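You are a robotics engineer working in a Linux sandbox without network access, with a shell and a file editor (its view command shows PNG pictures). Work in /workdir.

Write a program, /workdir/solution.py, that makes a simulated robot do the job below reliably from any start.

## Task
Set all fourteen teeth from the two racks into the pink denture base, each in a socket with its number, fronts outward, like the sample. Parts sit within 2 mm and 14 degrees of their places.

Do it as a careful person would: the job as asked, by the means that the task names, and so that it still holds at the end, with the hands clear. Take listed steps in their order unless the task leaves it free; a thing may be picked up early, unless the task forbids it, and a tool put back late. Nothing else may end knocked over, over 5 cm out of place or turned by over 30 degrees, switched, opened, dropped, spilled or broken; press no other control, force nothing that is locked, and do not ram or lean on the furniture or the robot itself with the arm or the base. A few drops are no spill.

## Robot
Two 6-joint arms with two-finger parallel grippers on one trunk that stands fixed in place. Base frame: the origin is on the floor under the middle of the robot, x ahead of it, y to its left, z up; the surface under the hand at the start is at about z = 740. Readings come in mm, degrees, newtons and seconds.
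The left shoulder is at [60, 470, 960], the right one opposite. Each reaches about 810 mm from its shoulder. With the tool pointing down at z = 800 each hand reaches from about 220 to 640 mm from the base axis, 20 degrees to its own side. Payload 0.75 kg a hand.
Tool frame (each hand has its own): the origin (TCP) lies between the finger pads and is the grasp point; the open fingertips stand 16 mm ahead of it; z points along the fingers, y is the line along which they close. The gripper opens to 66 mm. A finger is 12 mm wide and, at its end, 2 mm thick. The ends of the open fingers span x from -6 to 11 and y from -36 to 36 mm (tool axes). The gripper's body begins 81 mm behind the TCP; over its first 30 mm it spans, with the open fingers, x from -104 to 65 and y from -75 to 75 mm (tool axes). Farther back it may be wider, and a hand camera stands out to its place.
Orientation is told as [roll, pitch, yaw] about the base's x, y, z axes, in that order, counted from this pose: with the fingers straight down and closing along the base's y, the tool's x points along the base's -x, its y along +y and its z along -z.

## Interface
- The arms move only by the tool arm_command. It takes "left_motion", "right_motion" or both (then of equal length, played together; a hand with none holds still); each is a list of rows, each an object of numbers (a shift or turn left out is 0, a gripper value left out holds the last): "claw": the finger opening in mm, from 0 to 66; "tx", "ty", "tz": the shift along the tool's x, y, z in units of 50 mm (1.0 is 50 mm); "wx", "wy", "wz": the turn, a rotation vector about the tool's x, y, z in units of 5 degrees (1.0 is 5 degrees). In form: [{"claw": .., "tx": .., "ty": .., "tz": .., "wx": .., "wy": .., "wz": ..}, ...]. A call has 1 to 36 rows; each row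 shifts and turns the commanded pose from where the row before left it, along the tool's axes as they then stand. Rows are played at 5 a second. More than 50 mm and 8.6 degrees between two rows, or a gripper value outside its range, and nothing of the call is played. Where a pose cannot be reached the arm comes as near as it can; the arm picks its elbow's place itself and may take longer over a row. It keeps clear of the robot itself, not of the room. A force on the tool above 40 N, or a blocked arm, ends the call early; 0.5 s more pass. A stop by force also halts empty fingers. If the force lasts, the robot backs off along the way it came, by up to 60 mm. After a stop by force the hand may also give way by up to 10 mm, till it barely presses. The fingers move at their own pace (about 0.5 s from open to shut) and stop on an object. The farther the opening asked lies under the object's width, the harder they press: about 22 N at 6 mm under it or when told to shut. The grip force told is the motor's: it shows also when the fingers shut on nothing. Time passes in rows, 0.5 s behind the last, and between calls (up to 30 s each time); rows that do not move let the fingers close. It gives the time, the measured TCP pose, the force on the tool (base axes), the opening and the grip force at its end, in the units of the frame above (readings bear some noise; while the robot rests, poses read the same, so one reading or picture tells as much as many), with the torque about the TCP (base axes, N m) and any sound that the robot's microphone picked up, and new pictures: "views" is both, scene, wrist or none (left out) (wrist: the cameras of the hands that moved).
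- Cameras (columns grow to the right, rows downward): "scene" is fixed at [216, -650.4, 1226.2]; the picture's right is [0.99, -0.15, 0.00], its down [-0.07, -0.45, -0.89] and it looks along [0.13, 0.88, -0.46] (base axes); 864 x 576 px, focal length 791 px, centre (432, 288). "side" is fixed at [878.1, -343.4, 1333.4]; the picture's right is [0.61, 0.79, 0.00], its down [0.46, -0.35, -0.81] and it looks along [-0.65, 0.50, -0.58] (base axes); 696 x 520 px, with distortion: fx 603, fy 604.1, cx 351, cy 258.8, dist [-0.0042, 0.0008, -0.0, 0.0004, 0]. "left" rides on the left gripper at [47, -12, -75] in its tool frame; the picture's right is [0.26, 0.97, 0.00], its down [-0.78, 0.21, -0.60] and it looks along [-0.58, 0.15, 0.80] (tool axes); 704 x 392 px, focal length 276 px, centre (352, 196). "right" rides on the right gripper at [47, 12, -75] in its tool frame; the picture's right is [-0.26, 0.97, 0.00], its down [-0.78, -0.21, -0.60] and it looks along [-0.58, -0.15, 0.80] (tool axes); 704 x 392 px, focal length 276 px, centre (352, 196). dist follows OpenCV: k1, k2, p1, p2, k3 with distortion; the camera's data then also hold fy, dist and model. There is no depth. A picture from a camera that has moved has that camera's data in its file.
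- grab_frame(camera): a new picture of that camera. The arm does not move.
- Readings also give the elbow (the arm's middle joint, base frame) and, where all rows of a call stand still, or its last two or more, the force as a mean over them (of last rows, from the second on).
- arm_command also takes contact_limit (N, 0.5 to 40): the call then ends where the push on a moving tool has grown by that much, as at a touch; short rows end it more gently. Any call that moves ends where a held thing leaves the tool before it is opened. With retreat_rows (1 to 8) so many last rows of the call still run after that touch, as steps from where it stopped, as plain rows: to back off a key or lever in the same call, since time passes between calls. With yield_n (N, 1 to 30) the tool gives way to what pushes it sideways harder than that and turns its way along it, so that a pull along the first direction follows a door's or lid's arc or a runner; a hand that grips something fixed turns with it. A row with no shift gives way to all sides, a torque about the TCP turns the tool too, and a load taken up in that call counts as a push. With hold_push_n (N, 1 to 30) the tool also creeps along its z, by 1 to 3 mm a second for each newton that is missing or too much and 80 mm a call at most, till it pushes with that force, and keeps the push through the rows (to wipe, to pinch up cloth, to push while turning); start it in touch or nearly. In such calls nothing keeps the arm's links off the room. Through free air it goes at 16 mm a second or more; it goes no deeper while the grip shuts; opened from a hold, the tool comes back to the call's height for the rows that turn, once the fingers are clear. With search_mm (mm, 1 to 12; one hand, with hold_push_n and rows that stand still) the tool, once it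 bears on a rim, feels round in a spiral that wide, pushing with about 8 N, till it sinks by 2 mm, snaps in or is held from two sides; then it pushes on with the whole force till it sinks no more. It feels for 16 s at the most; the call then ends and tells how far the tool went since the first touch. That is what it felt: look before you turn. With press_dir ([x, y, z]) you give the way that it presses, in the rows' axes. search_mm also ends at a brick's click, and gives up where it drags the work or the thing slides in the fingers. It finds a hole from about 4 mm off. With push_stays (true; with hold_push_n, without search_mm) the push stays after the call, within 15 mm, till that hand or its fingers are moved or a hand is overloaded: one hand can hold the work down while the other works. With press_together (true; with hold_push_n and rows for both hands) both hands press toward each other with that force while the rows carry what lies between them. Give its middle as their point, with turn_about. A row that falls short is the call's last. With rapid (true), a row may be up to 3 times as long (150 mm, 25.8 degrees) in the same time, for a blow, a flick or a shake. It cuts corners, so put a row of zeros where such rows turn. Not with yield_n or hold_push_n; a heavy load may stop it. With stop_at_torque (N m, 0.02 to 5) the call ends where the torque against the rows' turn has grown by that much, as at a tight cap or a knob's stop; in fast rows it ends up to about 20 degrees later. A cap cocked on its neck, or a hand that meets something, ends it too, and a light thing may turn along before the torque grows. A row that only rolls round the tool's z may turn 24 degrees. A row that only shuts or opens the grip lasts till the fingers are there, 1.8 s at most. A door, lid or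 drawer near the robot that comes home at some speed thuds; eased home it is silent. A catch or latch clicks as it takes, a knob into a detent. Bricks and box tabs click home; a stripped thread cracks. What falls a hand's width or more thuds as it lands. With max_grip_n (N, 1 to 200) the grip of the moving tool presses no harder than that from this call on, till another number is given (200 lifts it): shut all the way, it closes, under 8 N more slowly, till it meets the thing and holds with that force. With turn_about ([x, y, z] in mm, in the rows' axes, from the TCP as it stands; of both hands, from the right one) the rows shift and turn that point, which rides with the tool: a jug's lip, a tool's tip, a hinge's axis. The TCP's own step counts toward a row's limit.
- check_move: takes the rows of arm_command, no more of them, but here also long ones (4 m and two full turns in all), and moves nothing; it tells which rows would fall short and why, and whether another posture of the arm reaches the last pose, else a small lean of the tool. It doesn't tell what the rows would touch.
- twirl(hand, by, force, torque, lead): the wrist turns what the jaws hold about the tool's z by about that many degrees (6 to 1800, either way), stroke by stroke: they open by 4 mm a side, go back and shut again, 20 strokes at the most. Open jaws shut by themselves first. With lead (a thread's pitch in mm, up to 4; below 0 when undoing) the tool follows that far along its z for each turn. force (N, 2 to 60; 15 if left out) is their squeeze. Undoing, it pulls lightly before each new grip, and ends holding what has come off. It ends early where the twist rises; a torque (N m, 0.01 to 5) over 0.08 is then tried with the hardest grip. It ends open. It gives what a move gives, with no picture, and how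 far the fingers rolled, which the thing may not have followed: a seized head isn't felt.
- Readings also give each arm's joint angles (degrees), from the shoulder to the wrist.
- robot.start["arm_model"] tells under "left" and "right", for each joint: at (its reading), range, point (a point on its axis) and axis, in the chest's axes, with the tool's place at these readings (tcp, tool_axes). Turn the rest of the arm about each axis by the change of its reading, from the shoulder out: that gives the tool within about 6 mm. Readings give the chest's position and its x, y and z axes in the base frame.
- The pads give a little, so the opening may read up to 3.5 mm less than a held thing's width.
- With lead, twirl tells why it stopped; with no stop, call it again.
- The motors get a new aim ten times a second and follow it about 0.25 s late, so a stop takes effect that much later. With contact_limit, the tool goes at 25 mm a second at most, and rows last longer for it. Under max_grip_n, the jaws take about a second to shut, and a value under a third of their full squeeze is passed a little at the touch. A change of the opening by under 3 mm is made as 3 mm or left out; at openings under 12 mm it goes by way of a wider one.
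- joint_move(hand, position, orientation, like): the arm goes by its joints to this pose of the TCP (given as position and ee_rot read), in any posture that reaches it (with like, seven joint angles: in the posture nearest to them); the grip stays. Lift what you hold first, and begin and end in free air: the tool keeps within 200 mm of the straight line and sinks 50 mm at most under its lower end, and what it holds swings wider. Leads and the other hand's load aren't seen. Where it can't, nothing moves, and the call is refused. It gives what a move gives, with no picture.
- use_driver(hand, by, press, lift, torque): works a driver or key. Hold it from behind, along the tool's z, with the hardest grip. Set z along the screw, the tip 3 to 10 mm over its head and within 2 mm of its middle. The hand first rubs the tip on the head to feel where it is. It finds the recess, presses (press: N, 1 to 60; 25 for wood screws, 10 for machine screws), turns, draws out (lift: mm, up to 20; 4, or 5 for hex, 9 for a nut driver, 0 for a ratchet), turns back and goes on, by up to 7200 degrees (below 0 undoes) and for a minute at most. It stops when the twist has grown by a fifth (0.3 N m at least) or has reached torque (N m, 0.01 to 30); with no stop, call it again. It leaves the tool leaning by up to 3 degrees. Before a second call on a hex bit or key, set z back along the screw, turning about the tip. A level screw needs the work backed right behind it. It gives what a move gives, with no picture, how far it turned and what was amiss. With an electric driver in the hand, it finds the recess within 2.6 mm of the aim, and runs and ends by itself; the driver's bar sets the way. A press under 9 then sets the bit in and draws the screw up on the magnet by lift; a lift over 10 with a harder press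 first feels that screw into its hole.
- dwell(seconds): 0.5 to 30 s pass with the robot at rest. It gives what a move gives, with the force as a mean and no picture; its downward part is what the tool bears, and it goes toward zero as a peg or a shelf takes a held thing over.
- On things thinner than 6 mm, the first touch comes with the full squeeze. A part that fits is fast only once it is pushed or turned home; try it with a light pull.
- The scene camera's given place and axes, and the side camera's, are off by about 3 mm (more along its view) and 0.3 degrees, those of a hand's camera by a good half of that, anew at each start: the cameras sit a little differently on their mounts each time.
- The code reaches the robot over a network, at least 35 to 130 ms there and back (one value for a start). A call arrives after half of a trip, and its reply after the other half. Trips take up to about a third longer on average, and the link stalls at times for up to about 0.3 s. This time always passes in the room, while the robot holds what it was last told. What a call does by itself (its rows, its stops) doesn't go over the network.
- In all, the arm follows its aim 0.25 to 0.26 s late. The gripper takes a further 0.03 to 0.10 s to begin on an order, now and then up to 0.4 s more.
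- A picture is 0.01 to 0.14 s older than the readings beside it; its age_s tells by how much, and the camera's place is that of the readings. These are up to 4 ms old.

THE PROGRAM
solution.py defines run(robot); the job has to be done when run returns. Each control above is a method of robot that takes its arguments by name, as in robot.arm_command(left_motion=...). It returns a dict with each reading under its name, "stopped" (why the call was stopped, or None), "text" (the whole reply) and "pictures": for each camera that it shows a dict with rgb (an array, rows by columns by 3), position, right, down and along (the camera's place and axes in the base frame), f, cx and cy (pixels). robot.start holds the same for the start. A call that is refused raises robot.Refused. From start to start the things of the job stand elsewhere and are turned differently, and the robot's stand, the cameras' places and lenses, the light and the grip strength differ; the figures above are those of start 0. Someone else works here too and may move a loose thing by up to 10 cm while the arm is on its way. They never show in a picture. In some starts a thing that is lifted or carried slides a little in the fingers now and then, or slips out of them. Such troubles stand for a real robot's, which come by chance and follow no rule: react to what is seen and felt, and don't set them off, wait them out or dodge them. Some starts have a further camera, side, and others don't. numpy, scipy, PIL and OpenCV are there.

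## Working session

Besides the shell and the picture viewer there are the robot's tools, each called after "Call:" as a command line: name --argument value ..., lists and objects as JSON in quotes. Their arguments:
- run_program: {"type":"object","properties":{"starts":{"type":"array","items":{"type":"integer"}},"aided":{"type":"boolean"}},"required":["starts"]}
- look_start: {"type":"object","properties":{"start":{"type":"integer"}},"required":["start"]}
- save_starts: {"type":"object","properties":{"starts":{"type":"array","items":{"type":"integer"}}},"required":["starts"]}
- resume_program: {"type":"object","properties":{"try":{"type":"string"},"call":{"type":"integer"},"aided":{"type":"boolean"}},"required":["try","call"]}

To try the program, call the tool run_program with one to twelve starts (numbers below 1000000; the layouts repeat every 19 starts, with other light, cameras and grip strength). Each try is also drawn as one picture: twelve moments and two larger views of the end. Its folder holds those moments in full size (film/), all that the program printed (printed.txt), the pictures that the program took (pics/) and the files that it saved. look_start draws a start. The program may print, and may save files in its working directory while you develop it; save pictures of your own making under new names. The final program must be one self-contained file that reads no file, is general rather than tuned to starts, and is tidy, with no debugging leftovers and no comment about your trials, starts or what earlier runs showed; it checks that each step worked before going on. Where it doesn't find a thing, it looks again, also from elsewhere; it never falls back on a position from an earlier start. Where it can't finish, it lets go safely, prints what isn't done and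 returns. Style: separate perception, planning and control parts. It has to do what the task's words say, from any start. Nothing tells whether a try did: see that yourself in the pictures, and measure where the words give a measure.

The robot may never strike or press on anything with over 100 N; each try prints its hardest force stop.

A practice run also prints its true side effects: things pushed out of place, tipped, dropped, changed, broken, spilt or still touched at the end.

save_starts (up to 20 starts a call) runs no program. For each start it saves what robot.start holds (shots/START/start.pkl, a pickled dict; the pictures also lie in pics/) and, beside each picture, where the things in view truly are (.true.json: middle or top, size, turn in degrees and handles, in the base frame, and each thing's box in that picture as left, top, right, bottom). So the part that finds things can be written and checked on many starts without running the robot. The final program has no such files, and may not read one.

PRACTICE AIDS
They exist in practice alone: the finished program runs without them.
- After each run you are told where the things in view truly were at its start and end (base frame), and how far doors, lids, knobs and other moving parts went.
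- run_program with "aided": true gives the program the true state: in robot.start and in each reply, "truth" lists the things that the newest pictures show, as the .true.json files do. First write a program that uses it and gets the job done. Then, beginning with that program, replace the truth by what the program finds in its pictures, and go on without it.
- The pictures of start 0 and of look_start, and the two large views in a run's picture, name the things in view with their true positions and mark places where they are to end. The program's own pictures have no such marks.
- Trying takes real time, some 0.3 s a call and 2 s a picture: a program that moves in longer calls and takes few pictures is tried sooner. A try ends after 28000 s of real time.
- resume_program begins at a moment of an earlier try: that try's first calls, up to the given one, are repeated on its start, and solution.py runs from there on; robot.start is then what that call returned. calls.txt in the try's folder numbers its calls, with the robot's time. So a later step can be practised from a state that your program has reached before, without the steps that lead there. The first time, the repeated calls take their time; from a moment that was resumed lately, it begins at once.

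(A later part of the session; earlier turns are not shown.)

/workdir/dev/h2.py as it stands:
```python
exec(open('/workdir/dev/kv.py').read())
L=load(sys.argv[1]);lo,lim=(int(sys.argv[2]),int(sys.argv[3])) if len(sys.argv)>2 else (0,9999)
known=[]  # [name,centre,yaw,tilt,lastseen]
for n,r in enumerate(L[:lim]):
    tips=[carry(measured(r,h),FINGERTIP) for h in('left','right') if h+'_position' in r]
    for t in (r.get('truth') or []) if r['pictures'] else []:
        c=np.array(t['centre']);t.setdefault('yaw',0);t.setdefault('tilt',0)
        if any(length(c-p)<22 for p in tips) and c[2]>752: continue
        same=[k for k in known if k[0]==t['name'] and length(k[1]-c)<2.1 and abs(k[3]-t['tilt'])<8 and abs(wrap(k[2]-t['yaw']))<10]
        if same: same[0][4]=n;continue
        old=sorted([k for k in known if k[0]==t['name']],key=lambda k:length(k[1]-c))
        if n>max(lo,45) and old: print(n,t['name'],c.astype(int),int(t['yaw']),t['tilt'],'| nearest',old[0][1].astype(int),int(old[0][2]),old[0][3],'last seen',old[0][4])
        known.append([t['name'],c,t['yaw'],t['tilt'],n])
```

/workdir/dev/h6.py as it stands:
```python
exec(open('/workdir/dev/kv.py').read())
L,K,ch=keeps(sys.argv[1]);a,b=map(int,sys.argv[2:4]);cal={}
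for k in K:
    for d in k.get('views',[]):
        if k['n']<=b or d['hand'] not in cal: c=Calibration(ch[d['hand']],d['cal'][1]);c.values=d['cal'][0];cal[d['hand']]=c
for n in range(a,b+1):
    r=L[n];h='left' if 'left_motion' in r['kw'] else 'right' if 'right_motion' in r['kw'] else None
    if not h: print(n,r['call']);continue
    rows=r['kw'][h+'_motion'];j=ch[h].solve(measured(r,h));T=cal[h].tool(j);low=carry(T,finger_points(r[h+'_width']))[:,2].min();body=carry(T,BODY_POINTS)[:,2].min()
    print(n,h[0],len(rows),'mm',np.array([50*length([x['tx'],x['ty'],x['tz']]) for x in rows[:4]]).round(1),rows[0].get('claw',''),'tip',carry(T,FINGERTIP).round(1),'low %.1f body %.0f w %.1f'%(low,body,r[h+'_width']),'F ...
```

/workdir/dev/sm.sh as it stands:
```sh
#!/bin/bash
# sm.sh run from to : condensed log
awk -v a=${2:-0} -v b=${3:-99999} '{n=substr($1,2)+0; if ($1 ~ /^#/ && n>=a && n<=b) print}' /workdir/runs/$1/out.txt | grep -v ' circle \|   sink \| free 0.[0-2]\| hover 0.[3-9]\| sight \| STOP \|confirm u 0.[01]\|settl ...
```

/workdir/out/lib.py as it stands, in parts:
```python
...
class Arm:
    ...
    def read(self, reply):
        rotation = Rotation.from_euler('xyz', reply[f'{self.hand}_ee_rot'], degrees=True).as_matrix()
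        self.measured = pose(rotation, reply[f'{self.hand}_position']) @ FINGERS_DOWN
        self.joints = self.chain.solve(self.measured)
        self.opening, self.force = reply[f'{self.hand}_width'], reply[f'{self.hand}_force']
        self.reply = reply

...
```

```bash
cd /workdir; cat src/k_plan.py
```

```text
# ======================================================================================
# Planning: where the gripper has room
# ======================================================================================

CLUTTER_HEIGHT = 85.0       # other things near the work are no higher than this
LOOKING_Z = TABLE_Z + 65    # the gripper looks at things from no lower than this
DECK = (195.0, 845.0)       # the robot's own deck: how far it reaches in x, and its height
RELEASE = 4.0               # by how much the fingers open at least to let go of a tooth in a socket
GIVE_WAY = 0.7              # by how much deeper than it is an arm reads when it bears on something


class Arch:
    """The heights of the base and of its teeth, in its own frame."""

    CELL, HALF = 0.5, 110

    def __init__(self):
        points = (np.indices((2 * self.HALF + 1, 2 * self.HALF + 1)).transpose(1, 2, 0) - self.HALF) * self.CELL
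        gum = np.zeros(points.shape[:2], np.uint8)
        cv2.polylines(gum, [np.transpose(self.cells(GUM_LINE)[::-1]).astype(np.int32)], False, 1, round(GUM_WIDTH / self.CELL))
        self.bare = np.where(gum, 0, np.where(length(points) < BASE_RADIUS + 2, -PALATE_DEPTH, -np.inf))
        crowns = np.full((len(SOCKETS), *gum.shape), -99, np.float32)
        for crown, (shape, seat) in zip(crowns, seated_teeth(SOCKETS)):
            surface = carry(seat, shape.surface)
            np.maximum.at(crown, self.cells(surface), surface[:, 2])
            crown[:] = grown(crown, 1)
        self.crowns, self.owners = np.maximum(crowns.max(0), self.bare), crowns.argmax(0)

    def cells(self, points):
        cells = np.clip(points[..., :2] / self.CELL + self.HALF + 0.5, 0, 2 * self.HALF)
        return tuple(np.moveaxis(cells.astype(int), -1, 0))

    def heights(self, points, filled):
        cells, there = self.cells(points), np.array([socket in filled for socket in SOCKETS])
        return np.where(there[self.owners[cells]], self.crowns[cells], self.bare[cells])


ARCH = Arch()


class Bench:
    """What is known about the table and the work on it."""

    def __init__(self, base, racks, things):
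        self.base = base
        self.filled = []        # the sockets that hold their teeth
        self.unchecked = None   # the socket last worked at, till the base has been looked at
        self.loose = []         # matches of the teeth that stand or lie about
        self.places = []        # where teeth have stood, so that the table is level there
        self.failures = []      # tool poses in which a tooth could not be taken
        self.racks, self.things = racks, things

    @property
    def complete(self):
        return len(self.filled) == len(SOCKETS)

    def on_table(self, kind):
        return [tooth for tooth in self.loose if tooth.shape.kind == kind and not self.on_base(tooth.middle)]

    def on_base(self, place):
        return gap(place, self.base[:3, 3]) < BASE_RADIUS + 5 and place[2] > RIM_Z - 25

    def failures_at(self, place):
        return sum(length(carry(tool, FINGERTIP) - place) < 12 for tool in self.failures)

    def missing_kinds(self):
        """One entry for each empty socket that no loose tooth is known for."""
        return list((self.wanted() - Counter(tooth.shape.kind for tooth in self.loose)).elements())

    def surplus_kinds(self):
        return list(Counter(tooth.shape.kind for tooth in self.loose) - self.wanted())

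    def wanted(self):
        return Counter(socket.kind for socket in SOCKETS if socket not in self.filled)

    def handicaps(self, factor=1.15):
        """For recognising a tooth: a factor against each kind of which none is missing."""
        return {kind: 1.0 if kind in self.missing_kinds() else factor for kind in SHAPES}

    def add(self, tooth):
        """Note a tooth that was found: as seated if it is right down in an empty socket, else as loose."""
        for socket in SOCKETS:
            if socket not in self.filled and socket.kind == tooth.shape.kind and socket.holds(inverse(self.base) @ tooth.frame):
                self.filled.append(socket)
                return
        self.loose = [other for other in self.loose if length(other.middle - tooth.middle) > 4] + [tooth]
        if tilt_of(tooth.frame) < 10 and not self.on_base(tooth.middle):
            self.places.append(tooth.frame[:3, 3])

    def surroundings(self, place):
        """The base and the known teeth near a place, but for one right there."""
        teeth = [(tooth.shape, tooth.frame) for tooth in self.loose if 5 < length(tooth.middle - place) < 40]
        if gap(place, self.base[:3, 3]) > 2 * BASE_RADIUS:
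            return Surroundings(teeth)
        return Surroundings(teeth + crowns_in(self.filled, self.base), self.base)

    def promising_spots(self, sightings, least):
        """The places of the ivory spots in some views that may be teeth, the likeliest first."""
        marks, votes, chances, _ = gather_spots(sightings, 8)
        merits = (votes / (chances + 1.5) - 0.6 * (grown(self.racks, 2) > 0)[map_cells(marks)] - 0.3 * self.things[map_cells(marks)]
                  - np.maximum(gap(marks, np.median(self.places, axis=0)) - 300, 0) / 400)
        return [marks[index] for index in np.argsort(-merits) if merits[index] > least and votes[index] > 0.2 * chances[index]]

    def bareness(self):
        """For each of MAP_POINTS, how far the table is bare round it."""
        taken = self.racks | (opened(self.things, 5) > 0) | (gap(MAP_POINTS, self.base[:3, 3]) < BASE_RADIUS + 10)
        for other in self.loose:
            taken[map_cells(other.middle)] = True
        return ndimage.distance_transform_edt(~taken) * MAP_CELL

    def free_places(self):
        """Places among the teeth where one can be put down, and what speaks against each."""
        among = np.zeros(self.racks.shape, np.uint8)
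        cv2.fillConvexPoly(among, cv2.convexHull(np.transpose(map_cells(np.array(self.places))[::-1]).astype(np.int32)), 1)
        room, places = self.bareness() * among, []
        while len(places) < 14 and room.max() > 18:
            places.append((MAP_POINTS[np.unravel_index(room.argmax(), room.shape)], room.max()))
            room[gap(MAP_POINTS, places[-1][0]) < 50] = 0
        return np.reshape([place for place, _ in places], (-1, 3)), np.array([max(40 - free, 0) / 8 for _, free in places])


class Ground:
    """Maps of how high things stand round a tooth: as far as is known, and as is to be feared.

    Each map has a second, widened form for the sparse points of the gripper's body.
    """

    def __init__(self, bench, tooth=None):
        self.bench = bench
        known = np.where(MAP_POINTS[..., 0] < DECK[0], DECK[1], np.where(bench.racks, RACK_Z, TABLE_Z)).astype(np.float32)
        for other in bench.loose:
            if other is not tooth:
                surface = carry(other.frame, other.shape.surface)
                np.maximum.at(known, map_cells(surface), surface[:, 2])
        away = np.ones(known.shape, np.uint8)
        away[map_cells(np.array(bench.places + [other.middle for other in bench.loose] + [MAP_CORNER]))] = 0
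        away = cv2.distanceTransform(away, cv2.DIST_L2, 3) * MAP_CELL
        feared = TABLE_Z + bench.things * (np.clip(1.5 * (away - 18), 0, CLUTTER_HEIGHT) + 1.5 * np.maximum(away - 125, 0))
        base = RIM_Z + ARCH.heights(carry(inverse(bench.base), MAP_POINTS), bench.filled)
        self.known = grown(known, 1), grown(np.maximum(known, base).astype(np.float32), 6) + 4
        self.feared = feared, grown(np.maximum(feared, TABLE_Z + 15).astype(np.float32), 6) + 4

    def heights(self, points):
        """How high what is known stands under some points."""
        heights, near = self.known[0][map_cells(points)], gap(points, self.bench.base[:3, 3]) < BASE_RADIUS + 3
        arch = RIM_Z + ARCH.heights(carry(inverse(self.bench.base), points[near]), self.bench.filled)
        heights[near] = np.maximum(heights[near], arch)
        return heights

    def clearances(self, tools, openings):
        """How far the gripper stays above what is known, and above what is feared."""
        fingers, body = carry(tools, finger_points(openings)), carry(tools, BODY_POINTS)
        cells = map_cells(body)
        return [np.minimum((fingers[..., 2] - low).min(-1), (body[..., 2] - high[cells]).min(-1)) for low, high in
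                ((self.heights(fingers), self.known[1]), (self.feared[0][map_cells(fingers)], self.feared[1]))]


def strain(arms, tools):
    """For each arm, how awkward some tool poses are; infinite where they cannot be taken up."""
    costs = []
    for arm in arms:
        joints = arm.calibration.solve(tools, rough=True)
        cost = np.maximum(45 - joints[..., 2], 0) ** 2 / 70 + np.maximum(30 - joints[..., 4], 0) ** 2 / 100
        costs.append(np.where(arm.chain.allows(joints), cost, np.inf))
    return np.array(costs)


def viewpoints(arm, target, ground, opening, nearest=110, above=0.5):
    """Joint angles for close looks at a place, each from as new a side as possible.

    above is how far, in focal lengths, the place is to appear above the picture's middle.
    """
    mount, distances = arm.calibration.mount, np.arange(nearest, 230.0, 6)
    leans, yaws = (grid.ravel() for grid in np.meshgrid((8, 30, 42), np.arange(0, 360, 20)))
    turns = (turn('z', yaws + heading(target - arm.chain.shoulder)) @ turn('y', 180 - leans))[:, :3, :3]
    rays = turns @ mount[:3, :3] @ unit(np.array([0, -above, 1]))
    tools = pose(turns[:, None], (target - turns @ mount[:3, 3])[:, None] - distances[:, None] * rays[:, None])
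    known, feared = ground.clearances(tools, opening)
    fits = (known > 8) & (feared > 0) & (carry(tools, np.vstack([BODY_POINTS, FINGERTIP]))[..., 2].min(-1) > LOOKING_Z)
    tools = tools[np.arange(len(tools)), fits.argmax(1)]
    usable = fits.any(1) & (strain([arm], tools)[0] < np.inf)
    merits = np.where(usable, -distances[fits.argmax(1)] - 2 * np.abs(leans - 30) / 3, -np.inf)
    joints, novelty = arm.calibration.solve(tools), np.full(len(rays), 0.8)
    for _ in range(usable.sum()):
        best = np.argmax(merits + 200 * novelty - 0.15 * np.abs(joints - arm.joints).max(1))
        merits[best], novelty = -np.inf, np.minimum(novelty, length(rays - rays[best]))
        yield joints[best]


def face(arm, target, distance, lean, side_lean, spin, beside=0):
    """Joint angles that put a target into the finger-free half of the hand's view; or None.

    The hand leans further outward than asked where it could not reach otherwise.
    """
    azimuth = heading(target - arm.chain.shoulder)
    for lean in range(lean, 41, 3):
        tool = (shift(*target) @ turn('z', azimuth) @ turn('x', side_lean) @ turn('y', 180 - lean)
                @ turn('z', spin) @ shift(-8, beside, -distance - FINGERTIP[2]))
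        joints = arm.calibration.solve(tool)
        if arm.chain.allows(joints):
            return joints
    return None


def base_lookout(arm, spin, bench):
    """Joint angles that show the base, and a held tooth against bare table beside it."""
    bareness, options = bench.bareness(), []
    for extra in (0, -40, 40, -80, 80):
        for beside in (-60, 60):
            joints = face(arm, bench.base[:3, 3], 42, 0, 0, wrap(spin + extra), beside)
            if joints is not None:
                tool = arm.calibration.tool(joints)
                eye = (tool @ arm.calibration.mount)[:3, 3]
                ray = carry(tool, FINGERTIP) - eye
                backdrop = bareness[map_cells(eye + ray * (TABLE_Z - eye[2]) / ray[2])]
                options.append((min(backdrop, 30) - abs(extra) / 8 - tilt_of(tool @ FINGERS_DOWN) / 3, joints))
    return max(options, key=lambda option: option[0], default=(0, None))[1]


# ======================================================================================
# Planning: how to hold a tooth and where to take it
# ======================================================================================

# How far up a standing tooth the fingers take it: on its front and back, and on its sides.
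GRIP_HEIGHTS = {'central incisor': (10.2, 13.6), 'lateral incisor': (10.2, 13.4), 'canine': (10.5, 12.5),
                'premolar': (11.9, 12.3), 'molar': (11.9, 12.3)}
LEANS = (-42, -34, -26, -18, -9, 0, 8, 15, 22, 28, 34, 39, 44)
RAKE_LENGTH = 14.0  # how far a cornered tooth is pulled
MOST_LEAN = 55      # beyond this the camera is too low to see the sockets


@dataclass(eq=False)
class Hold:
    """A way to hold a tooth, or a stack of such ways."""
    shape: Shape
    tool: np.ndarray        # the tool's pose in the tooth's frame
    width: np.ndarray

    def __getitem__(self, index):
        return Hold(self.shape, self.tool[index], np.asarray(self.width)[index])

    def __add__(self, other):
        return Hold(self.shape, np.concatenate([self.tool, other.tool]), np.r_[self.width, other.width])

    @property
    def approach(self):
        """The opening with which the fingers come down round the tooth; those that only rake it stay shut."""
        return np.maximum(self.width + 8, 13.0) * (self.width > 0)

    @property
    def lean(self):
        """Of the tool from the tooth's axis; positive where the camera looks at the tooth's side."""
        return np.degrees(np.arctan2(-self.tool[..., 2, 0], -self.tool[..., 2, 2]))

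    @property
    def skew(self):
        """By how much the fingers close aslant of the tooth's faces."""
        return np.abs((heading(self.tool[..., :2, 1]) + 45) % 90 - 45)

    @property
    def blind(self):
        """Whether the camera looks along the tooth, so that the crown hides the root."""
        return np.abs(self.lean + 25) < 21

    @property
    def rolling(self):
        """Whether the fingers are on the slopes of a front tooth."""
        return (self.shape.period == 360) & (np.abs(self.tool[..., 1, 1]) > 0.5)

    @property
    def cost(self):
        return (np.abs(self.lean - 8) / 12 + self.skew / 5 + 3.0 * self.blind + 2.0 * self.rolling
                + 4.0 * (self.blind & self.rolling) + length(carry(self.tool, GRIP_POINT)[..., :2]) / 5)


def centred(shape, tools):
    """Holds with some tool poses shifted so that the tooth is midway between the fingers."""
    beside, across, ahead = np.moveaxis(carry(inverse(tools), shape.surface[::3]) - FINGERTIP, -1, 0)
    between = (ahead < 0) & (np.abs(beside) < 5.3 - 0.28 * ahead)
    low, high = across.min(-1, initial=99, where=between), across.max(-1, initial=-99, where=between)
    return Hold(shape, tools @ pose(position=np.outer(low + high, (0, 0.5, 0))), high - low)


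def standing_holds(shape):
    """Ways to take a standing tooth.  On its front and back the fingers may stand aside, to keep off a neighbour."""
    ways = [(yaw, aside) for yaw in range(0, 360, 15) for aside in (0, -2, 2) if not aside or (yaw + 15) % 180 <= 30]
    return centred(shape, np.array([
        standing(0, 0, GRIP_HEIGHTS[shape.kind][60 < yaw % 180 < 120], yaw) @ turn('y', 180 - lean)
        @ shift(*(aside, 0, 0) - GRIP_POINT) for yaw, aside in ways for lean in LEANS]))
< truncated lines 290-307 >
...nts, lift))


def rakes(tooth, way):
    """Ways to put the shut fingers behind a lying tooth, to pull it some way."""
    frame = standing(*carry(tooth.frame, (0, 0, 9)), heading(way))
    ahead, beside, _ = carry(inverse(frame) @ tooth.frame, tooth.shape.surface).T
    tools = tips_down(tooth, carry(frame, (ahead[np.abs(beside) < 5].min() - 2.5, 0, 0)), heading(way) - 90, (0, -12, -24), 1.5)
    return Hold(tooth.shape, tools, np.zeros(len(tools)))


def holds_of(tooth):
    """The ways to take a tooth.  A lying one is pinched across its thickest part; fingers that would miss that part
    if they stayed a little high are no way."""
    if not tooth.lies:
        return STANDING_HOLDS[tooth.shape.kind]
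    on_its_side = tooth.shape.period == 360 and abs(tooth.frame[2, 0]) > 0.6
    holds, high = (pinches(tooth, 10.3 if on_its_side else 12.5, 0, (0, -12, 12, -22, 22), lift) for lift in (0, 1.5))
    missed = np.ptp(carry(inverse(holds.tool), tooth.shape.surface[::3])[..., 1], axis=-1) - high.width
    return holds[missed <= missed.min() + 0.35]


def makeshift_holds(tooth):
    """Ways to get a lying tooth out of a corner: by its root, or from end to end."""
    holds, high = (pinches(tooth, 3, lift=lift) + pinches(tooth, 8, 90, lift=lift) for lift in (0, 1.2))
    return holds[high.width > np.maximum(holds.width - 1, 2.5)]


def tipped(tooth, tilt, clearance):
    """A pose over the origin of a lying tooth that is tipped further the way it lies, to some tilt."""
    frame = turn('y', tilt - tilt_of(tooth.frame)) @ turn('z', -heading(tooth.frame[:3, 2])) @ shift(*-tooth.middle) @ tooth.frame
    return shift(0, 0, clearance - carry(frame, tooth.shape.surface)[:, 2].min()) @ frame


def gripped(shape, tool, opening):
    """The hold that the fingers have shut on; their opening shows if a back tooth is a quarter turn further round."""
    turns = np.array((0, 90) if shape.period == 180 else (0,))
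    holds = centred(shape, turn('z', turns) @ tool)
    return holds[np.argmin(np.abs(opening + PAD_GIVE - holds.width) + 0.4 * (turns > 0))]


def room_to_sink(hold, mouth, filled, plays=(3, RELEASE + 1.5)):
    """How deep a root can enter a socket's mouth before the fingers touch, if they have some more and more play:
    by default, that of holding the tooth and that of letting go."""
    outlines = (carry(mouth @ hold.tool, finger_points(hold.width - PAD_GIVE + play)) for play in (0, *plays))
    return np.minimum.accumulate([(points[..., 2] - ARCH.heights(points, filled)).min(-1) for points in outlines])[1:]


def parting(hold, mouth, filled, depth):
    """By how much the fingers open to let go of a tooth at some depth in a socket: as far as they stay well clear."""
    shut, *parted = room_to_sink(hold, mouth, filled, (3, *np.arange(RELEASE + 4, 13)))
    return RELEASE + np.sum(np.array(parted) > min(depth, shut) - 0.3)


def mouths_of(socket):
    """The poses of a tooth about to enter a socket: two where it looks the same both ways round."""
    return socket.frame @ turn('z', np.arange(0, 360, SHAPES[socket.kind].period))


def next_aim(misses, sight):
    """Where to try a socket's mouth next, from where the root has landed on its rim so far.

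    The camera misjudges distances along its line of sight; the height of those landings tells by how much.
    """
    depth = 0.7 * (np.mean([np.clip(miss[2], -2.4, 2) for miss in misses]) + GIVE_WAY) * sight / sight[2] if misses else np.zeros(3)
    grid = np.mgrid[-3:3.1:0.25, -3:3.1:0.25, 0:1].reshape(3, -1).T
    belief = np.exp(-(length(grid) / 1.3) ** 2)
    for miss in misses:
        belief *= 1 - 0.9 * np.exp(-(gap(depth + grid, miss) / 0.9) ** 4)
    return depth + grid[(np.exp(-(length(grid[:, None] - grid) / 0.8) ** 2) @ belief).argmax()]


@dataclass(eq=False)
class Move:
    """An arm takes a tooth with a hold, to bring it to a socket in the end."""
    tooth: Match
    socket: Socket
    arm: object
    hold: Hold
    patience: int       # how often it may be brought there before it is put down to be looked at again
    misses: list = field(default_factory=list)      # where its root has landed on the rim, from the mouth
    way: np.ndarray = None      # where the tooth is only to be pulled out of a corner, by how much


class Planner:
    """Chooses the cheapest ways for the teeth.  Costs are arrays over the arms, the holds and the poses."""

    DETOUR = 9.0        # the cost of putting a tooth down to take it anew
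    CORNERED = 14.0     # the cost of taking a lying tooth from which a makeshift hold is better
    TRAPPED = 22.0      # the cost of taking a lying tooth from which it is better pulled into the open
    HARD = 80.0         # the cost from which a tooth had better wait for the others to be out of its way
    HEADSTAND = 200.0   # the tilt from which a tooth on its cutting edge falls onto its front

    def __init__(self, arms, bench):
        self.arms, self.bench = arms, bench

    def table_costs(self, holds, frames, ground):
        """Of taking a tooth, or of putting it down, in some poses; the fingers had better be level."""
        tools = frames @ holds.tool[:, None]
        costs = strain(self.arms, tools) + strain(self.arms, shift(0, 0, 45) @ tools) / 2
        crowding, possible = np.zeros(costs.shape[1:]), np.argwhere(costs.min(0) < np.inf)
        for part in np.array_split(possible, len(possible) // 1000 + 1):
            known, feared = ground.clearances(tools[tuple(part.T)], holds.approach[part[:, 0]])
            crowding[tuple(part.T)] = np.where(known < -9, np.inf, 5 * np.maximum(-known, 0) + np.maximum(-feared, 0) / 4)
        for failure in self.bench.failures:
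            crowding += 6 * ((length(tools[..., :3, 3] - failure[:3, 3]) < 10)
                             & ((tools[..., :3, :3] * failure[:3, :3]).sum((-1, -2)) > 2.9))
        return costs + crowding + 45 * np.abs(tools[..., 2, 1])

    def reach_costs(self, holds, socket, ground):
        """Of bringing a tooth to each of a socket's mouths."""
        tools = self.bench.base @ mouths_of(socket) @ holds.tool[:, None]
        body = carry(tools, BODY_POINTS)
        known, feared = ((body[..., 2] - 6 - maps[1][map_cells(body)]).min(-1) for maps in (ground.known, ground.feared))
        return (2 * strain(self.arms, tools) + strain(self.arms, shift(0, 0, 20) @ tools) / 2 + holds.cost[:, None]
                + np.where((known < -6) | (np.abs(holds.lean)[:, None] > MOST_LEAN), np.inf, np.maximum(-feared, 0) / 4))

    @staticmethod
    def sinking_costs(holds, socket, filled):
        """Of the want of room at each of a socket's mouths."""
        shut, parted = np.stack([room_to_sink(holds, mouth, filled) for mouth in mouths_of(socket)], -1)
        costs = 2.2 * np.maximum(7.3 - parted, 0) + 2 * np.maximum(5 - shut, 0) ** 2 + 2 * np.maximum(4.5 - parted, 0) ** 2
        return np.where((shut < 2.5) | (parted < 1.5), np.inf, costs)

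    def socket_costs(self, holds, socket, ground):
        return self.reach_costs(holds, socket, ground) + self.sinking_costs(holds, socket, self.bench.filled)

    def rests(self, tooth, first, socket, ground):
        """Poses to put a tooth down in, and the cost of all the way through each for some first holds.

        An incisor that lies with its root up cannot be stood up at once, but it can be let fall over onto its front.
        """
        places, doubts = self.bench.free_places()
        later, attitudes = STANDING_HOLDS[tooth.shape.kind], [np.eye(4)]
        later = later[later.skew < 1]
        if tooth.lies:
            attitudes += [tipped(tooth, tilt_of(tooth.frame), 0), tipped(tooth, self.HEADSTAND, 2)][:1 + (tilt_of(tooth.frame) > 95)]
            later = later + holds_of(tooth)
        turns = turn('z', np.arange(0, 360, 15))[:, None] @ np.array(attitudes)
        frames = pose(position=places)[:, None, None] @ turns
        holds = first + later
        table = self.table_costs(holds, frames.reshape(-1, 4, 4), ground)
        onward = direct = self.socket_costs(holds, socket, ground).min(-1)
        for _ in range(3):
            after = (table + onward[..., None])[:, len(first.width):].min((0, 1)).reshape(frames.shape[:3])
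            after[..., 2:] = 2 * self.DETOUR
            beside = np.minimum(np.maximum(np.roll(after, 1, 1), np.roll(after, -1, 1)), after + 10)
            costs = table + self.DETOUR + (0.7 * after + 0.3 * beside + doubts[:, None, None]).ravel()
            costs += (holds.cost / 2 + 2 * holds.rolling)[:, None]
            onward = np.minimum(direct, costs.min(-1, initial=np.inf))
        return frames.reshape(-1, 4, 4), costs[:, :len(first.width)]

    def share_out(self):
        """Give each loose tooth a socket: for each socket its tooth, the holds and their costs."""
        bench, options = self.bench, {}
        empty = [socket for socket in SOCKETS if socket not in bench.filled]
        table = np.full((len(bench.loose), len(empty)), 1e6)
        for row, tooth in enumerate(bench.loose):
            ground, holds = Ground(bench, tooth), holds_of(tooth)
            taking = self.table_costs(holds, tooth.frame[None], ground)
            anew = STANDING_HOLDS[tooth.shape.kind]
            anew = anew[anew.skew < 1]
            taking = np.concatenate([taking, np.full((len(self.arms), len(anew.width), 1), min(taking.min(), 50) + self.DETOUR)], 1)
            holds, taking = (holds + anew)[taking.min((0, 2)) < np.inf], taking[:, taking.min((0, 2)) < np.inf]
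            for column, socket in enumerate(empty):
                if socket.kind == tooth.shape.kind:
                    options[row, column] = tooth, holds, (taking + self.reach_costs(holds, socket, ground)).min(0)
                    table[row, column] = min((options[row, column][2] + self.sinking_costs(holds, socket, bench.filled)).min(), 100)
        return {empty[pair[1]]: options[pair] for pair in zip(*linear_sum_assignment(table)) if pair in options}

    def agenda(self):
        """Teeth and their sockets: first those that had better precede their neighbours, then the hard ones."""
        shares = self.share_out()
        costs = np.zeros((len(SOCKETS), 2, 2))      # by whether the neighbours before and after are set earlier
        for socket, (_, holds, reaching) in shares.items():
            index = SOCKETS.index(socket)
            for before, after in np.ndindex(2, 2):
                filled = self.bench.filled + SOCKETS[max(index - before, 0):index] + SOCKETS[index + 1:index + 1 + after]
                costs[index, before, after] = min((reaching + self.sinking_costs(holds, socket, filled)).min(), 100)
        orders = np.indices([2] * (len(SOCKETS) + 1)).reshape(len(SOCKETS) + 1, -1).T
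        before, after = orders[:, :-1], 1 - orders[:, 1:]
        totals = costs[np.arange(len(SOCKETS)), before, after].sum(1)
        regrets = np.where(before + after == 0, totals[:, None], np.inf).min(0) - costs[:, 0, 0] / 30
        return [(shares[socket][0], socket) for socket in sorted(shares, key=lambda socket: regrets[SOCKETS.index(socket)])]

    def best_pull(self, tooth, socket, ground):
        """The best way to pull a lying tooth to where it can be taken, and its cost."""
        ways, options = carry(turn('z', np.arange(0, 360, 20)), (RAKE_LENGTH, 0, 0)), []
        frames = pose(position=ways) @ tooth.frame
        taking = self.table_costs(holds_of(tooth), frames, ground).min((0, 1))
        for way, frame, after in zip(ways, frames, np.minimum(taking, 40)):
            holds, swept = rakes(tooth, way), carry(frame, tooth.shape.surface[::5]) - np.outer((0, 0.6), way)[:, None]
            costs = self.table_costs(holds, np.array([tooth.frame, frame]), ground).max(-1) + after
            costs += 5 * max((ground.heights(swept) - swept[..., 2]).max() - 2, 0)
            costs += self.bench.on_base(tooth.middle) * gap(tooth.middle + way, self.bench.base[:3, 3]) / 10
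            arm, hold = np.unravel_index(costs.argmin(), costs.shape)
            options.append((Move(tooth, socket, self.arms[arm], holds[hold], 0, way=way), costs.min()))
        return min(options, key=lambda option: option[1])

    def best_move(self, tooth, socket):
        """The cheapest way to take a tooth for a socket, and the cost of all its way there."""
        holds, ground = holds_of(tooth), Ground(self.bench, tooth)
        taking = self.table_costs(holds, tooth.frame[None], ground)[..., 0]
        patience = 0 if self.bench.on_base(tooth.middle) else 2 if tooth.lies else 4
        if tooth.lies and taking.min() > self.CORNERED:
            others = makeshift_holds(tooth)
            costs = self.table_costs(others, tooth.frame[None], ground)[..., 0] + self.CORNERED
            if costs.min(initial=np.inf) < taking.min():
                holds, taking, patience = others, costs, 0
        doubt = 4 * self.bench.failures_at(tooth.middle)
        if tooth.lies and taking.min() + doubt > self.TRAPPED:
            move, cost = self.best_pull(tooth, socket, ground)
            if cost < taking.min() + doubt:
                return move, cost + 2 * self.DETOUR
        costs = taking + (self.socket_costs(holds, socket, ground).min(-1) if patience else np.inf)
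        if costs.min() > (taking + holds.cost / 2).min() + self.DETOUR:
            easy = np.unique(np.argsort(taking + holds.cost / 2)[:, :20])
            detours = self.rests(tooth, holds[easy], socket, ground)[1].min(-1, initial=np.inf)
            costs[:, easy] = np.minimum(costs[:, easy], taking[:, easy] + detours)
        arm, hold = np.unravel_index(costs.argmin(), costs.shape)
        return Move(tooth, socket, self.arms[arm], holds[hold], patience), costs.min()

    def next_move(self):
        """How to take the next tooth, leaving those that are very hard to get at till last; None if there is no way."""
        hard = [(None, np.inf)]
        for tooth, socket in sorted(self.agenda(), key=lambda pair: not self.bench.on_base(pair[0].middle)):
            move, cost = self.best_move(tooth, socket)
            if cost + 10 * self.bench.failures_at(tooth.middle) < self.HARD:
                return move
            hard.append((move, cost))
        return min(hard, key=lambda option: option[1])[0]

    def destination(self, move):
        """For a tooth in the hand: a mouth of its socket and None, or None and a pose on the table."""
        arm, ground = self.arms.index(move.arm), Ground(self.bench, move.tooth)
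        direct = self.socket_costs(move.hold[None], move.socket, ground)[arm, 0] + (0 if move.patience > 0 else np.inf)
        if direct.min() > self.DETOUR:
            frames, costs = self.rests(move.tooth, move.hold[None], move.socket, ground)
            if costs[arm, 0].min(initial=np.inf) + 2 < direct.min():
                return None, frames[costs[arm, 0].argmin()]
        return (mouths_of(move.socket)[direct.argmin()], None) if direct.min() < np.inf else (None, move.tooth.frame)
```

```bash
cd /workdir; cat dev/build.sh; cat dev/r1.py; cat dev/wrap.py; sed -n 1,96p src/b_parts.py
```

```text
#!/bin/bash
# build.sh [dev test file ...]  -> solution.py with logging wrapper;  build.sh final -> clean
cd /workdir
if [ "$1" == final ]; then cat src/*.py | grep -v '#DEV$' > solution.py; else cat src/*.py $(for f in "$@"; do echo dev/$f.py; done) dev/wrap.py > solution.py; fi
cat src/*.py | grep -v '#DEV$' > out/lib.py; python3 -m py_compile solution.py

def _resume(robot,run,start,n,hand):
    K=[]
    with open(f'/workdir/runs/{run}/keep.pkl','rb') as f:
        while 1:
            try: K.append(_pk.load(f))
            except EOFError: break
    k=[k for k in K if k['n']<=n and k['tag']=='hover'][-1];st=_pk.load(open(f'/workdir/shots/{start}/start.pkl','rb'))
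    now=robot.start;robot.start=st;arm=Arm(robot,hand);arm.read(now);cal=k['views'][0]['cal']
    arm.calibration=Calibration(arm.chain,cal[1]);arm.calibration.values=cal[0];arm.shut=True;arm.claw=0
    return arm,k
def show(arm,tag,k):
    arm.robot.grab_frame(camera=arm.hand);T=list(_R.truth);arm.robot.grab_frame(camera='side');T+=[t for t in _R.truth if not any(length(np.array(t['centre'])-u['centre'])<.5 for u in T)]
    b=[t for t in T if 'pink' in t['name']][0];so=[s for s in SOCKETS if s.name==k['socket']][0]
    note(tag,'tip',carry(arm.tool,k['held'][:3,3])-(k['base']@so.frame)[:3,3],'w',arm.opening,'F',arm.force,'base',b['centre'],b['yaw'],b.get('tilt'))
    for t in T:
        if t['name'] in SHAPES and (t['centre'][2]>790 or t['tilt']>5): print('     ',t['name'],t['centre'],t['yaw'],t['tilt'])
def run(robot):
    arm,k=_resume(robot,'018_start26',26,375,'left');tip=k['held'][:3,3];so=[s for s in SOCKETS if s.name==k['socket']][0];c=(k['base']@so.frame)[:3,3]
    rate=-arm.chain.jacobian(arm.joints,tip)[1,2];arm.aim=arm.chain.tool(arm.resting_aim(arm.joints)+SHOULDER*(arm.band+5.4/rate))
    show(arm,'start',k);print(_R.truth[0]);print('hold',k['held'],arm.joints)
    arm.rest();show(arm,'rest',k)
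    for i in range(3):
        try: arm.settle(tip,c+[0,0,-3.5],1.3,1.0,tries=1)
        except Trouble as e: note(e);show(arm,'trouble',k);break
        show(arm,'nudged',k)


# ---- development wrapper
import pickle as _pk, sys as _sys, time as _time, traceback as _tb, resource as _rs
np.set_printoptions(suppress=True,linewidth=220,precision=2,formatter={'float':lambda v:'%.1f'%v})
CAP=3300
class _Log:
    def __init__(s,r):
        s.r=r;s.start=r.start;s.Refused=r.Refused;s.part=0;s.f=open('log00.pkl','wb');s.k=open('keep.pkl','wb');s.n=0;s.t=0;s.truth=[];s.put('start',{},r.start)
    def put(s,name,kw,rep):
        d={k:v for k,v in rep.items()};d['pictures']={c:dict(p,rgb=cv2.imencode('.png',np.asarray(p['rgb']))[1]) for c,p in (rep.get('pictures') or {}).items()};d['call']=name;d['kw']=kw
        for p in (rep.get('pictures') or {}).values(): p['n']=s.n
        s.t=rep.get('time',s.t)
        if rep.get('truth'): s.truth=rep['truth']
        if s.f.tell()>33e6: s.f.close();s.part+=1;s.f=open('log%02d.pkl'%s.part,'wb')
        _pk.dump(d,s.f);s.f.flush()
        if rep.get('stopped') or 'reach' in rep.get('text','') or 'sound' in rep.get('text',''): print('#%d'%s.n,'STOP',rep.get('stopped'),[l for l in rep['text'].split('\n') if 'reach' in l or 'sound' in l],flush=True)
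    def __getattr__(s,name):
        def call(**kw):
            if s.t>CAP: raise RuntimeError('time cap')
            rep=getattr(s.r,name)(**kw);s.n+=1;s.put(name,kw,rep);return rep
        return call
_run=run;_vi=View.__init__
def _init(s,p,*a): _vi(s,p,*a);s.n=p.get('n')
View.__init__=_init
_TR=[]
def note(*a):
    if a[0]=='TROUBLE':
        _TR.append(1)
        if len(_TR)>22: print(*a);raise RuntimeError('too many troubles')
    print('#%d t%.0f'%(_R.n,_R.t),*a,flush=True)
def true_of(p,rel=False):
    T=[t for t in _R.truth if t['name'] in SHAPES]
    if not T: return ''
    t=min(T,key=lambda t:length(t['centre']-p));return '| TRUE %s d%s yaw %.0f tilt %.0f'%(t['name'][:7],np.array(t['centre'])-p,t['yaw'],t['tilt'])
def keep(tag,**kw):
    if 'views' in kw: kw['views']=[dict(n=v.n,hand='left' if v.calibration.chain.shoulder[1]>0 else 'right',joints=v.joints,opening=v.opening,cal=(v.calibration.values,v.calibration.nominal_mount)) for v in kw['views']]
    if kw.get('tooth') is not None: m=kw['tooth'];kw['tooth']=dict(vars(m),shape=m.shape.kind)
    _pk.dump(dict(tag=tag,n=_R.n,truth=_R.truth,**kw),_R.k);_R.k.flush()
def run(robot):
    global _R
    old=_sys.stdout;_sys.stdout=open('out.txt','w');t0=_time.time();c0=_time.process_time();_R=_Log(robot)
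    try: _run(_R)
    except Exception: print(_tb.format_exc())
    finally:
        print('wall %.0f cpu %.0f mem %.0f'%(_time.time()-t0,_time.process_time()-c0,_rs.getrusage(0).ru_maxrss/1000));_sys.stdout.close();_sys.stdout=old;print(''.join(open('out.txt').readlines()[-3:])[-300:])
# ======================================================================================
# Shapes of the parts
# ======================================================================================

TABLE_Z = 740.0
RIM_Z = TABLE_Z + 64.5      # the level of the sockets' rims
BASE_RADIUS = 50.0
PALATE_DEPTH = 9.5          # below the rims; the plate round the gum is lower still
RACK_Z = TABLE_Z + 13
SOCKET_DEPTH = 7.4
ROOT_LENGTH = 8.0
CROWN = np.array([0.0, 0.0, 12.0])      # the middle of a crown, from the tip of its root

# One side of the arch, sockets 1 to 7, in the base's frame (origin level with the rims,
# front toward -y): x, y, yaw, depth, width at the front and at the back, kind of tooth.
SOCKET_TABLE = (
    (4.36, -23.98, 11.8, 5.66, 6.45, 3.73, 'central incisor'),
    (11.60, -21.02, 33.0, 4.99, 5.01, 2.95, 'lateral incisor'),
    (17.04, -16.00, 51.1, 6.22, 5.55, 3.45, 'canine'),
    (21.05, -9.55, 63.5, 6.83, 4.31, 4.31, 'premolar'),
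    (23.89, -2.76, 70.9, 6.83, 4.31, 4.31, 'premolar'),
    (26.12, 5.82, 79.5, 8.05, 7.10, 7.10, 'molar'),
    (27.36, 16.11, 85.6, 8.05, 7.10, 7.10, 'molar'),
)
GUM_WIDTH = 13.5
GUM_END = (27.5, 23.0)

# One finger, in the tool's frame with y counted from its gripping edge: three corners of the
# tip, then the same three edges further back.
FINGER = np.array([[9.21, 0.0, 15.71], [9.21, 1.54, 15.71], [-0.68, 0.0, 15.71],
                   [14.62, 2.31, -10.0], [14.62, 11.98, -10.0], [-9.48, 2.31, -10.0]])
FINGERTIP = np.array([4.3, 0.0, 15.7])      # the middle between the two tips
GRIP_POINT = FINGERTIP - (0, 0, 1.5)
WIDE_OPEN = 66.0
EMPTY = 0.7         # fingers that shut to within this of what was asked hold nothing
PINCH = 2.2         # asked to shut this much under a tooth's width, the fingers hold it gently
PAD_GIVE = 1.2      # by how much the opening reads less than a held tooth's width


def finger_corners(opening, side):
    return (FINGER + [0, opening / 2, 0]) * [1, side, 1]


def outline_fingers():
    """Points all over the outside of the shut fingers, and the side that each is on."""
    heights = np.array([15.7, 13, 10, 6, 0, -10, -20, -33, -46, -62])
    sections = [np.interp(-heights, (-15.7, 10, 20, 46, 62), limits) for limits in
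                ((-0.7, -9.5, -14, -24, -24), (9.2, 14.6, 18, 26, 26), (0, 2.3, 3, 5, 5), (1.5, 12, 18, 32, 36))]
    rows = np.array([(x, side * y, z, 0, side, 0) for z, low, high, inner, outer in zip(heights, *sections)
                     for x in np.linspace(low, high, 7) for y in (inner, outer) for side in (1, -1)])
    return rows[:, :3], rows[:, 3:]


FINGER_POINTS, FINGER_SIDES = outline_fingers()
# Points on the undersides of the rest of the gripper: its rail, its camera, and the box at its back.
BODY_POINTS = np.array([(x, y, -68) for x in (-30, -10, 10, 30) for y in np.linspace(-76, 76, 9)]
                       + [(x, y, z) for x, z in ((42, -70), (54, -63), (65, -73), (-55, -110), (-80, -108), (-104, -103))
                          for y in (-23, 0, 23)], float)


def finger_points(opening):
    return FINGER_POINTS + np.asarray(opening)[..., None, None] / 2 * FINGER_SIDES


@dataclass(eq=False)
class Socket:
    name: str
    kind: str
    frame: np.ndarray       # in the base's frame, like the tooth's but level with the rim
    rim: np.ndarray         # four corners, anticlockwise, in the base's frame

    @property
    def seat(self):
        """The pose of a seated tooth in the base's frame."""
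        return self.frame @ shift(0, 0, -SOCKET_DEPTH)

    def holds(self, frame):
        """Whether a tooth that is seen in some pose in the base's frame is seated here."""
        return length(carry(frame, CROWN) - carry(self.seat, CROWN) - 0.5 * UP) < 2.2 and tilt_of(frame) < 25


def make_sockets():
    """The sockets in their order along the arch."""
    sockets = []
    for side, label in ((-1, 'left'), (1, 'right')):
        for number, (x, y, yaw, depth, front, back, kind) in list(enumerate(SOCKET_TABLE, 1))[::side]:
            frame = standing(side * x, y, 0, side * yaw)
            rim = np.array([[-front, -depth, 0], [front, -depth, 0], [back, depth, 0], [-back, depth, 0]]) / 2
            sockets.append(Socket(f'{number} {label}', kind, frame, carry(frame, rim)))
    return sockets


SOCKETS = make_sockets()
GUM_LINE = np.array([(-GUM_END[0], GUM_END[1], 0), *(socket.frame[:3, 3] for socket in SOCKETS), (*GUM_END, 0)])
```

```bash
cd /workdir; export OMP_NUM_THREADS=1; python3 dev/h6.py 022_start39 580 586; python3 dev/h2.py 022_start39 578 600; W=170 dev/sm.sh 022_start39 575 600; for r in runs/02[12]*; do python3 - $r <<'E'
import sys,re
t=open(sys.argv[1]+'/out.txt').read()
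import numpy as np
big=[]
for m in re.finditer(r'#(\d+) t\d+ in hand u ([\d.]+) \[([^\]]*)\] tip \[([^\]]*)\]',t):
    v=np.array(m.group(4).split(),float)
    if np.linalg.norm(v)>1.6: big.append((m.group(1),m.group(2),v.tolist()))
print(sys.argv[1],len(big),big[:6])
E
done
```

```text
580 l 3 mm [1.70 0.00 1.50]  tip [596.80 359.70 750.80] low 750.1 body 822 w 16.0 F [5.00 -0.00 -0.00] 
581 grab_frame
582 l 2 mm [0.00 0.00] 0.0 tip [596.80 359.70 750.80] low 750.1 body 822 w 7.0 F [8.00 -1.00 0.00] 
583 l 5 mm [23.60 10.00 10.00 0.00]  tip [595.50 360.90 779.90] low 779.1 body 851 w 7.0 F [7.00 -2.00 -2.00] 
584 l 21 mm [69.90 7.70 12.60 16.90]  tip [522.60 202.80 837.40] low 837.3 body 913 w 0.0 F [0.00 -0.00 -0.00]  the commanded pose 
585 l 2 mm [19.60 0.00]  tip [523.30 202.70 842.10] low 841.9 body 918 w 0.0 F [9.00 -4.00 -3.00] 
586 l 2 mm [0.00 0.00] 8.0 tip [523.60 202.90 842.70] low 842.2 body 918 w 8.0 F [4.00 -2.00 -5.00] 
584 premolar [549  71 743] 113 80 | nearest [456 118 806] -25 7 last seen 583
#582 gripped 7.0 7.0 7.0
#583 in hand u 0.07 [0.0 0.2 -0.0 -0.5 -0.2 0.2] tip [-0.0 0.3 -0.0] w 7.0 tilt 1 | premola d[-0.8 0.1 -0.5] yaw -107 tilt 0
#584 TROUBLE the left arm stopped:  10 (left hand): the held thing left the tool; the commanded pose is now the measured one
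#589 search [522.6 202.8 837.4] ['premolar']
#597 examined premolar [548.3 69.8 742.8] yaw -62 tilt 81 3 u 0.12 lead 2.38 dz -6.9 | premola d[0.7 1.2 0.2] yaw 113 tilt 80
#597 ----- premolar [548.3 69.8 742.8] for 4 left left lean -106 skew 17  w 8.3
runs/021_start29 0 []
runs/021_start30 1 [('154', '0.10', [-1.5, 1.4, -1.1])]
runs/021_start32 1 [('355', '0.06', [-1.1, 1.7, -0.5])]
runs/021_start35 0 []
runs/021_start36 1 [('346', '0.09', [-1.3, -1.5, -0.5])]
runs/021_start37 0 []
runs/022_start38 0 []
runs/022_start39 0 []
runs/022_start40 0 []
runs/022_start41 2 [('290', '0.15', [-2.0, -0.3, 0.0]), ('738', '0.13', [1.0, 1.3, -0.7])]
runs/022_start42 1 [('135', '0.08', [-0.5, -3.4, -1.0])]
runs/022_start43 0 []
runs/022_start47 0 []
runs/022_start49 0 []
runs/022_start50 0 []
```

```bash
cd /workdir; cp solution.py out/solution_dev_021.py; cat > solution.py <<'E'
import numpy as np
def run(robot):
    def show(r,tag):
        T=[(t['centre'],t.get('yaw'),t.get('tilt')) for t in r.get('truth') or [] if t['name']=='premolar' and t.get('tilt',0)+abs(t['centre'][2]-805)>2 and abs(t['centre'][2]-748)+t.get('tilt',0)>1]
        print(tag,r.get('time'),r.get('right_width'),r.get('right_grasp_force'),r.get('stopped'),T,flush=True)
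    show(robot.start,'start')
    for i in range(12):
        show(robot.grab_frame(camera='scene'),'still')
    show(robot.dwell(seconds=0.5),'dwell')
E
```

```text
(no output)
```

Call:
resume_program --try "022_start49" --call 493 --aided true

```text
start 49: the program ran to its end; ended at 1012 s after 13 calls; force stops 0; side effects: dt r4 is still touched; picture: runs/023_start49/film.png
truly, at the start (base frame, mm): pink denture base middle [482.0, 16.0, 772.0], turned -99.0 degrees; central incisor middle [564.0, -10.0, 749.0], turned -174.0 degrees; lateral incisor middle [384.0, -55.0, 748.0], turned -95.0 degrees; canine middle [403.0, 184.0, 749.0], turned -177.0 degrees; premolar middle [389.0, 1.0, 748.0], turned -49.0 degrees; premolar middle [526.0, 209.0, 748.0], turned -98.0 degrees; molar middle [442.0, 118.0, 748.0], turned 64.0 degrees; molar middle [370.0, 32.0, 748.0], turned 98.0 degrees; central incisor middle [429.0, -62.0, 749.0], turned -71.0 degrees; lateral incisor middle [544.0, 237.0, 748.0], turned -3.0 degrees; canine middle [563.0, 118.0, 749.0], turned 140.0 degrees; premolar middle [519.0, -86.0, 748.0], turned 36.0 degrees; premolar middle [559.0, -68.0, 748.0], turned 168.0 degrees; molar middle [509.0, -135.0, 748.0], turned 53.0 degrees; molar middle [426.0, -118.0, 748.0], turned 138.0 degrees; tooth rack middle [470.0, -150.0, 746.0], turned -90.0 degrees
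truly, at the end (base frame, mm): pink denture base middle [482.0, 16.0, 772.0], turned -100.0 degrees; central incisor middle [459.0, 24.0, 806.0], turned -112.0 degrees; lateral incisor middle [459.0, 8.0, 805.0], turned -67.0 degrees; canine middle [463.0, 2.0, 806.0], turned -48.0 degrees; premolar middle [475.0, -7.0, 805.0], turned -29.0 degrees; premolar middle [469.0, -3.0, 805.0], turned 143.0 degrees; molar middle [442.0, 118.0, 748.0], turned 64.0 degrees; molar middle [370.0, 32.0, 748.0], turned 98.0 degrees; central incisor middle [458.0, 16.0, 806.0], turned -88.0 degrees; lateral incisor middle [463.0, 31.0, 805.0], turned -132.0 degrees; canine middle [469.0, 36.0, 806.0], turned -151.0 degrees; premolar middle [475.0, 38.0, 834.0], turned 19.0 degrees; premolar middle [559.0, -68.0, 748.0], turned 168.0 degrees; molar middle [493.0, -13.0, 805.0], turned 166.0 degrees; molar middle [483.0, -10.0, 805.0], turned 160.0 degrees; cast brush middle [610.0, 70.0, 748.0], turned -82.0 degrees
truly, parts that move: dial turns from 0 (shut) to 355 (open) degrees: 0 at the start, 0 to 0 on the way, 0 at the end; kitchen scale tare button slides from 0 (shut) to 2 (open) mm: -0 at the start, -0 to -0 on the way, -0 at the end
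start 1009.2 6.8 33.3 None [([476.0, 38.0, 835.0], 19.0, 1)]
still None None None None [([476.0, 38.0, 834.0], 19.0, 1)]
still None None None None [([476.0, 38.0, 834.0], 19.0, 1)]
still None None None None [([476.0, 38.0, 834.0], 19.0, 1)]
still None None None None [([476.0, 38.0, 834.0], 19.0, 1)]
still None None None None [([476.0, 38.0, 834.0], 19.0, 1)]
still None None None None [([476.0, 38.0, 834.0], 19.0, 1)]
still None None None None [([476.0, 38.0, 834.0], 19.0, 1)]
still None None None None [([476.0, 38.0, 834.0], 19.0, 1)]
still None None None None [([476.0, 38.0, 834.0], 19.0, 1)]
still None None None None [([476.0, 38.0, 834.0], 19.0, 1)]
still None None None None [([476.0, 38.0, 834.0], 19.0, 1)]
still None None None None [([476.0, 38.0, 834.0], 19.0, 1)]
dwell 1012.0 6.8 33.2 None [([475.0, 38.0, 834.0], 19.0, 1)]
```

```bash
cd /workdir; cat > dev/r2.txt <<'E'
import numpy as np
ROWS=[{'tx': 0.3829938671836021, 'ty': 0.01818047263652488, 'tz': 0.3943961833402534, 'wx': 0.1006913175553047, 'wy': 0.2143373875597543, 'wz': -0.16187997451085545}, {'tx': 0.0, 'ty': 0.0, 'tz': 0.0, 'wx': 0.0, 'wy': 0.0, 'wz': 0.0}, {'tx': -0.25911772036356295, 'ty': -0.011725125599762123, 'tz': -0.23763469288093575, 'wx': -0.1105101978913386, 'wy': -0.21197180033490054, 'wz': 0.15260781379756624}]
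def run(robot):
    def show(r,tag):
        T=[(t['centre'],t.get('yaw'),t.get('tilt')) for t in r.get('truth') or [] if t['name']=='premolar' and t.get('tilt',0)/3+abs(t['centre'][2]-805)>3 and abs(t['centre'][2]-748)+t.get('tilt',0)>1]
        print(tag,r.get('time'),r.get('right_width'),r.get('right_grasp_force'),r.get('stopped'),T,flush=True)
    show(robot.start,'start')
    show(robot.arm_command(right_motion=ROWS,views='scene',**OPT),'move')
    for i in range(6):
        show(robot.grab_frame(camera='scene'),'still')
    show(robot.dwell(seconds=0.5),'dwell')
E
(cat dev/r2.txt; echo "OPT=dict(max_grip_n=8)") > solution.py
```

```text
(no output)
```

Call:
resume_program --try "022_start49" --call 493 --aided true

```text
start 49: the program ran to its end; ended at 1012 s after 8 calls; force stops 0; side effects: dt r4 is still touched; picture: runs/024_start49/film.png
truly, at the start (base frame, mm): pink denture base middle [482.0, 16.0, 772.0], turned -99.0 degrees; central incisor middle [564.0, -10.0, 749.0], turned -174.0 degrees; lateral incisor middle [384.0, -55.0, 748.0], turned -95.0 degrees; canine middle [403.0, 184.0, 749.0], turned -177.0 degrees; premolar middle [389.0, 1.0, 748.0], turned -49.0 degrees; premolar middle [526.0, 209.0, 748.0], turned -98.0 degrees; molar middle [442.0, 118.0, 748.0], turned 64.0 degrees; molar middle [370.0, 32.0, 748.0], turned 98.0 degrees; central incisor middle [429.0, -62.0, 749.0], turned -71.0 degrees; lateral incisor middle [544.0, 237.0, 748.0], turned -3.0 degrees; canine middle [563.0, 118.0, 749.0], turned 140.0 degrees; premolar middle [519.0, -86.0, 748.0], turned 36.0 degrees; premolar middle [559.0, -68.0, 748.0], turned 168.0 degrees; molar middle [509.0, -135.0, 748.0], turned 53.0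 degrees; molar middle [426.0, -118.0, 748.0], turned 138.0 degrees; tooth rack middle [470.0, -150.0, 746.0], turned -90.0 degrees
truly, at the end (base frame, mm): pink denture base middle [482.0, 16.0, 772.0], turned -100.0 degrees; central incisor middle [459.0, 24.0, 806.0], turned -112.0 degrees; lateral incisor middle [459.0, 8.0, 805.0], turned -67.0 degrees; canine middle [463.0, 2.0, 806.0], turned -48.0 degrees; premolar middle [475.0, -7.0, 805.0], turned -29.0 degrees; premolar middle [469.0, -3.0, 805.0], turned 143.0 degrees; molar middle [442.0, 118.0, 748.0], turned 64.0 degrees; molar middle [370.0, 32.0, 748.0], turned 98.0 degrees; central incisor middle [458.0, 16.0, 806.0], turned -88.0 degrees; lateral incisor middle [463.0, 31.0, 805.0], turned -132.0 degrees; canine middle [469.0, 36.0, 806.0], turned -151.0 degrees; premolar middle [476.0, 38.0, 827.0], turned 19.0 degrees; premolar middle [559.0, -68.0, 748.0], turned 168.0 degrees; molar middle [493.0, -13.0, 805.0], turned 166.0 degrees; molar middle [483.0, -10.0, 805.0], turned 160.0 degrees; cast brush middle [610.0, 70.0, 748.0], turned -82.0 degrees
start 1009.2 6.8 33.3 None [([476.0, 38.0, 835.0], 19.0, 1)]
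move 1010.5 7.5 8.3 None [([476.0, 39.0, 827.0], 19.0, 1)]
still None None None None [([476.0, 38.0, 827.0], 19.0, 1)]
still None None None None [([476.0, 38.0, 827.0], 19.0, 1)]
still None None None None [([476.0, 38.0, 827.0], 19.0, 1)]
still None None None None [([476.0, 38.0, 827.0], 19.0, 1)]
still None None None None [([476.0, 38.0, 827.0], 19.0, 1)]
still None None None None [([476.0, 38.0, 827.0], 19.0, 1)]
dwell 1012.4 7.5 8.9 None [([476.0, 38.0, 827.0], 19.0, 1)]
```

```bash
cd /workdir; (cat dev/r2.txt; echo "OPT=dict()") > solution.py
```

```text
(no output)
```

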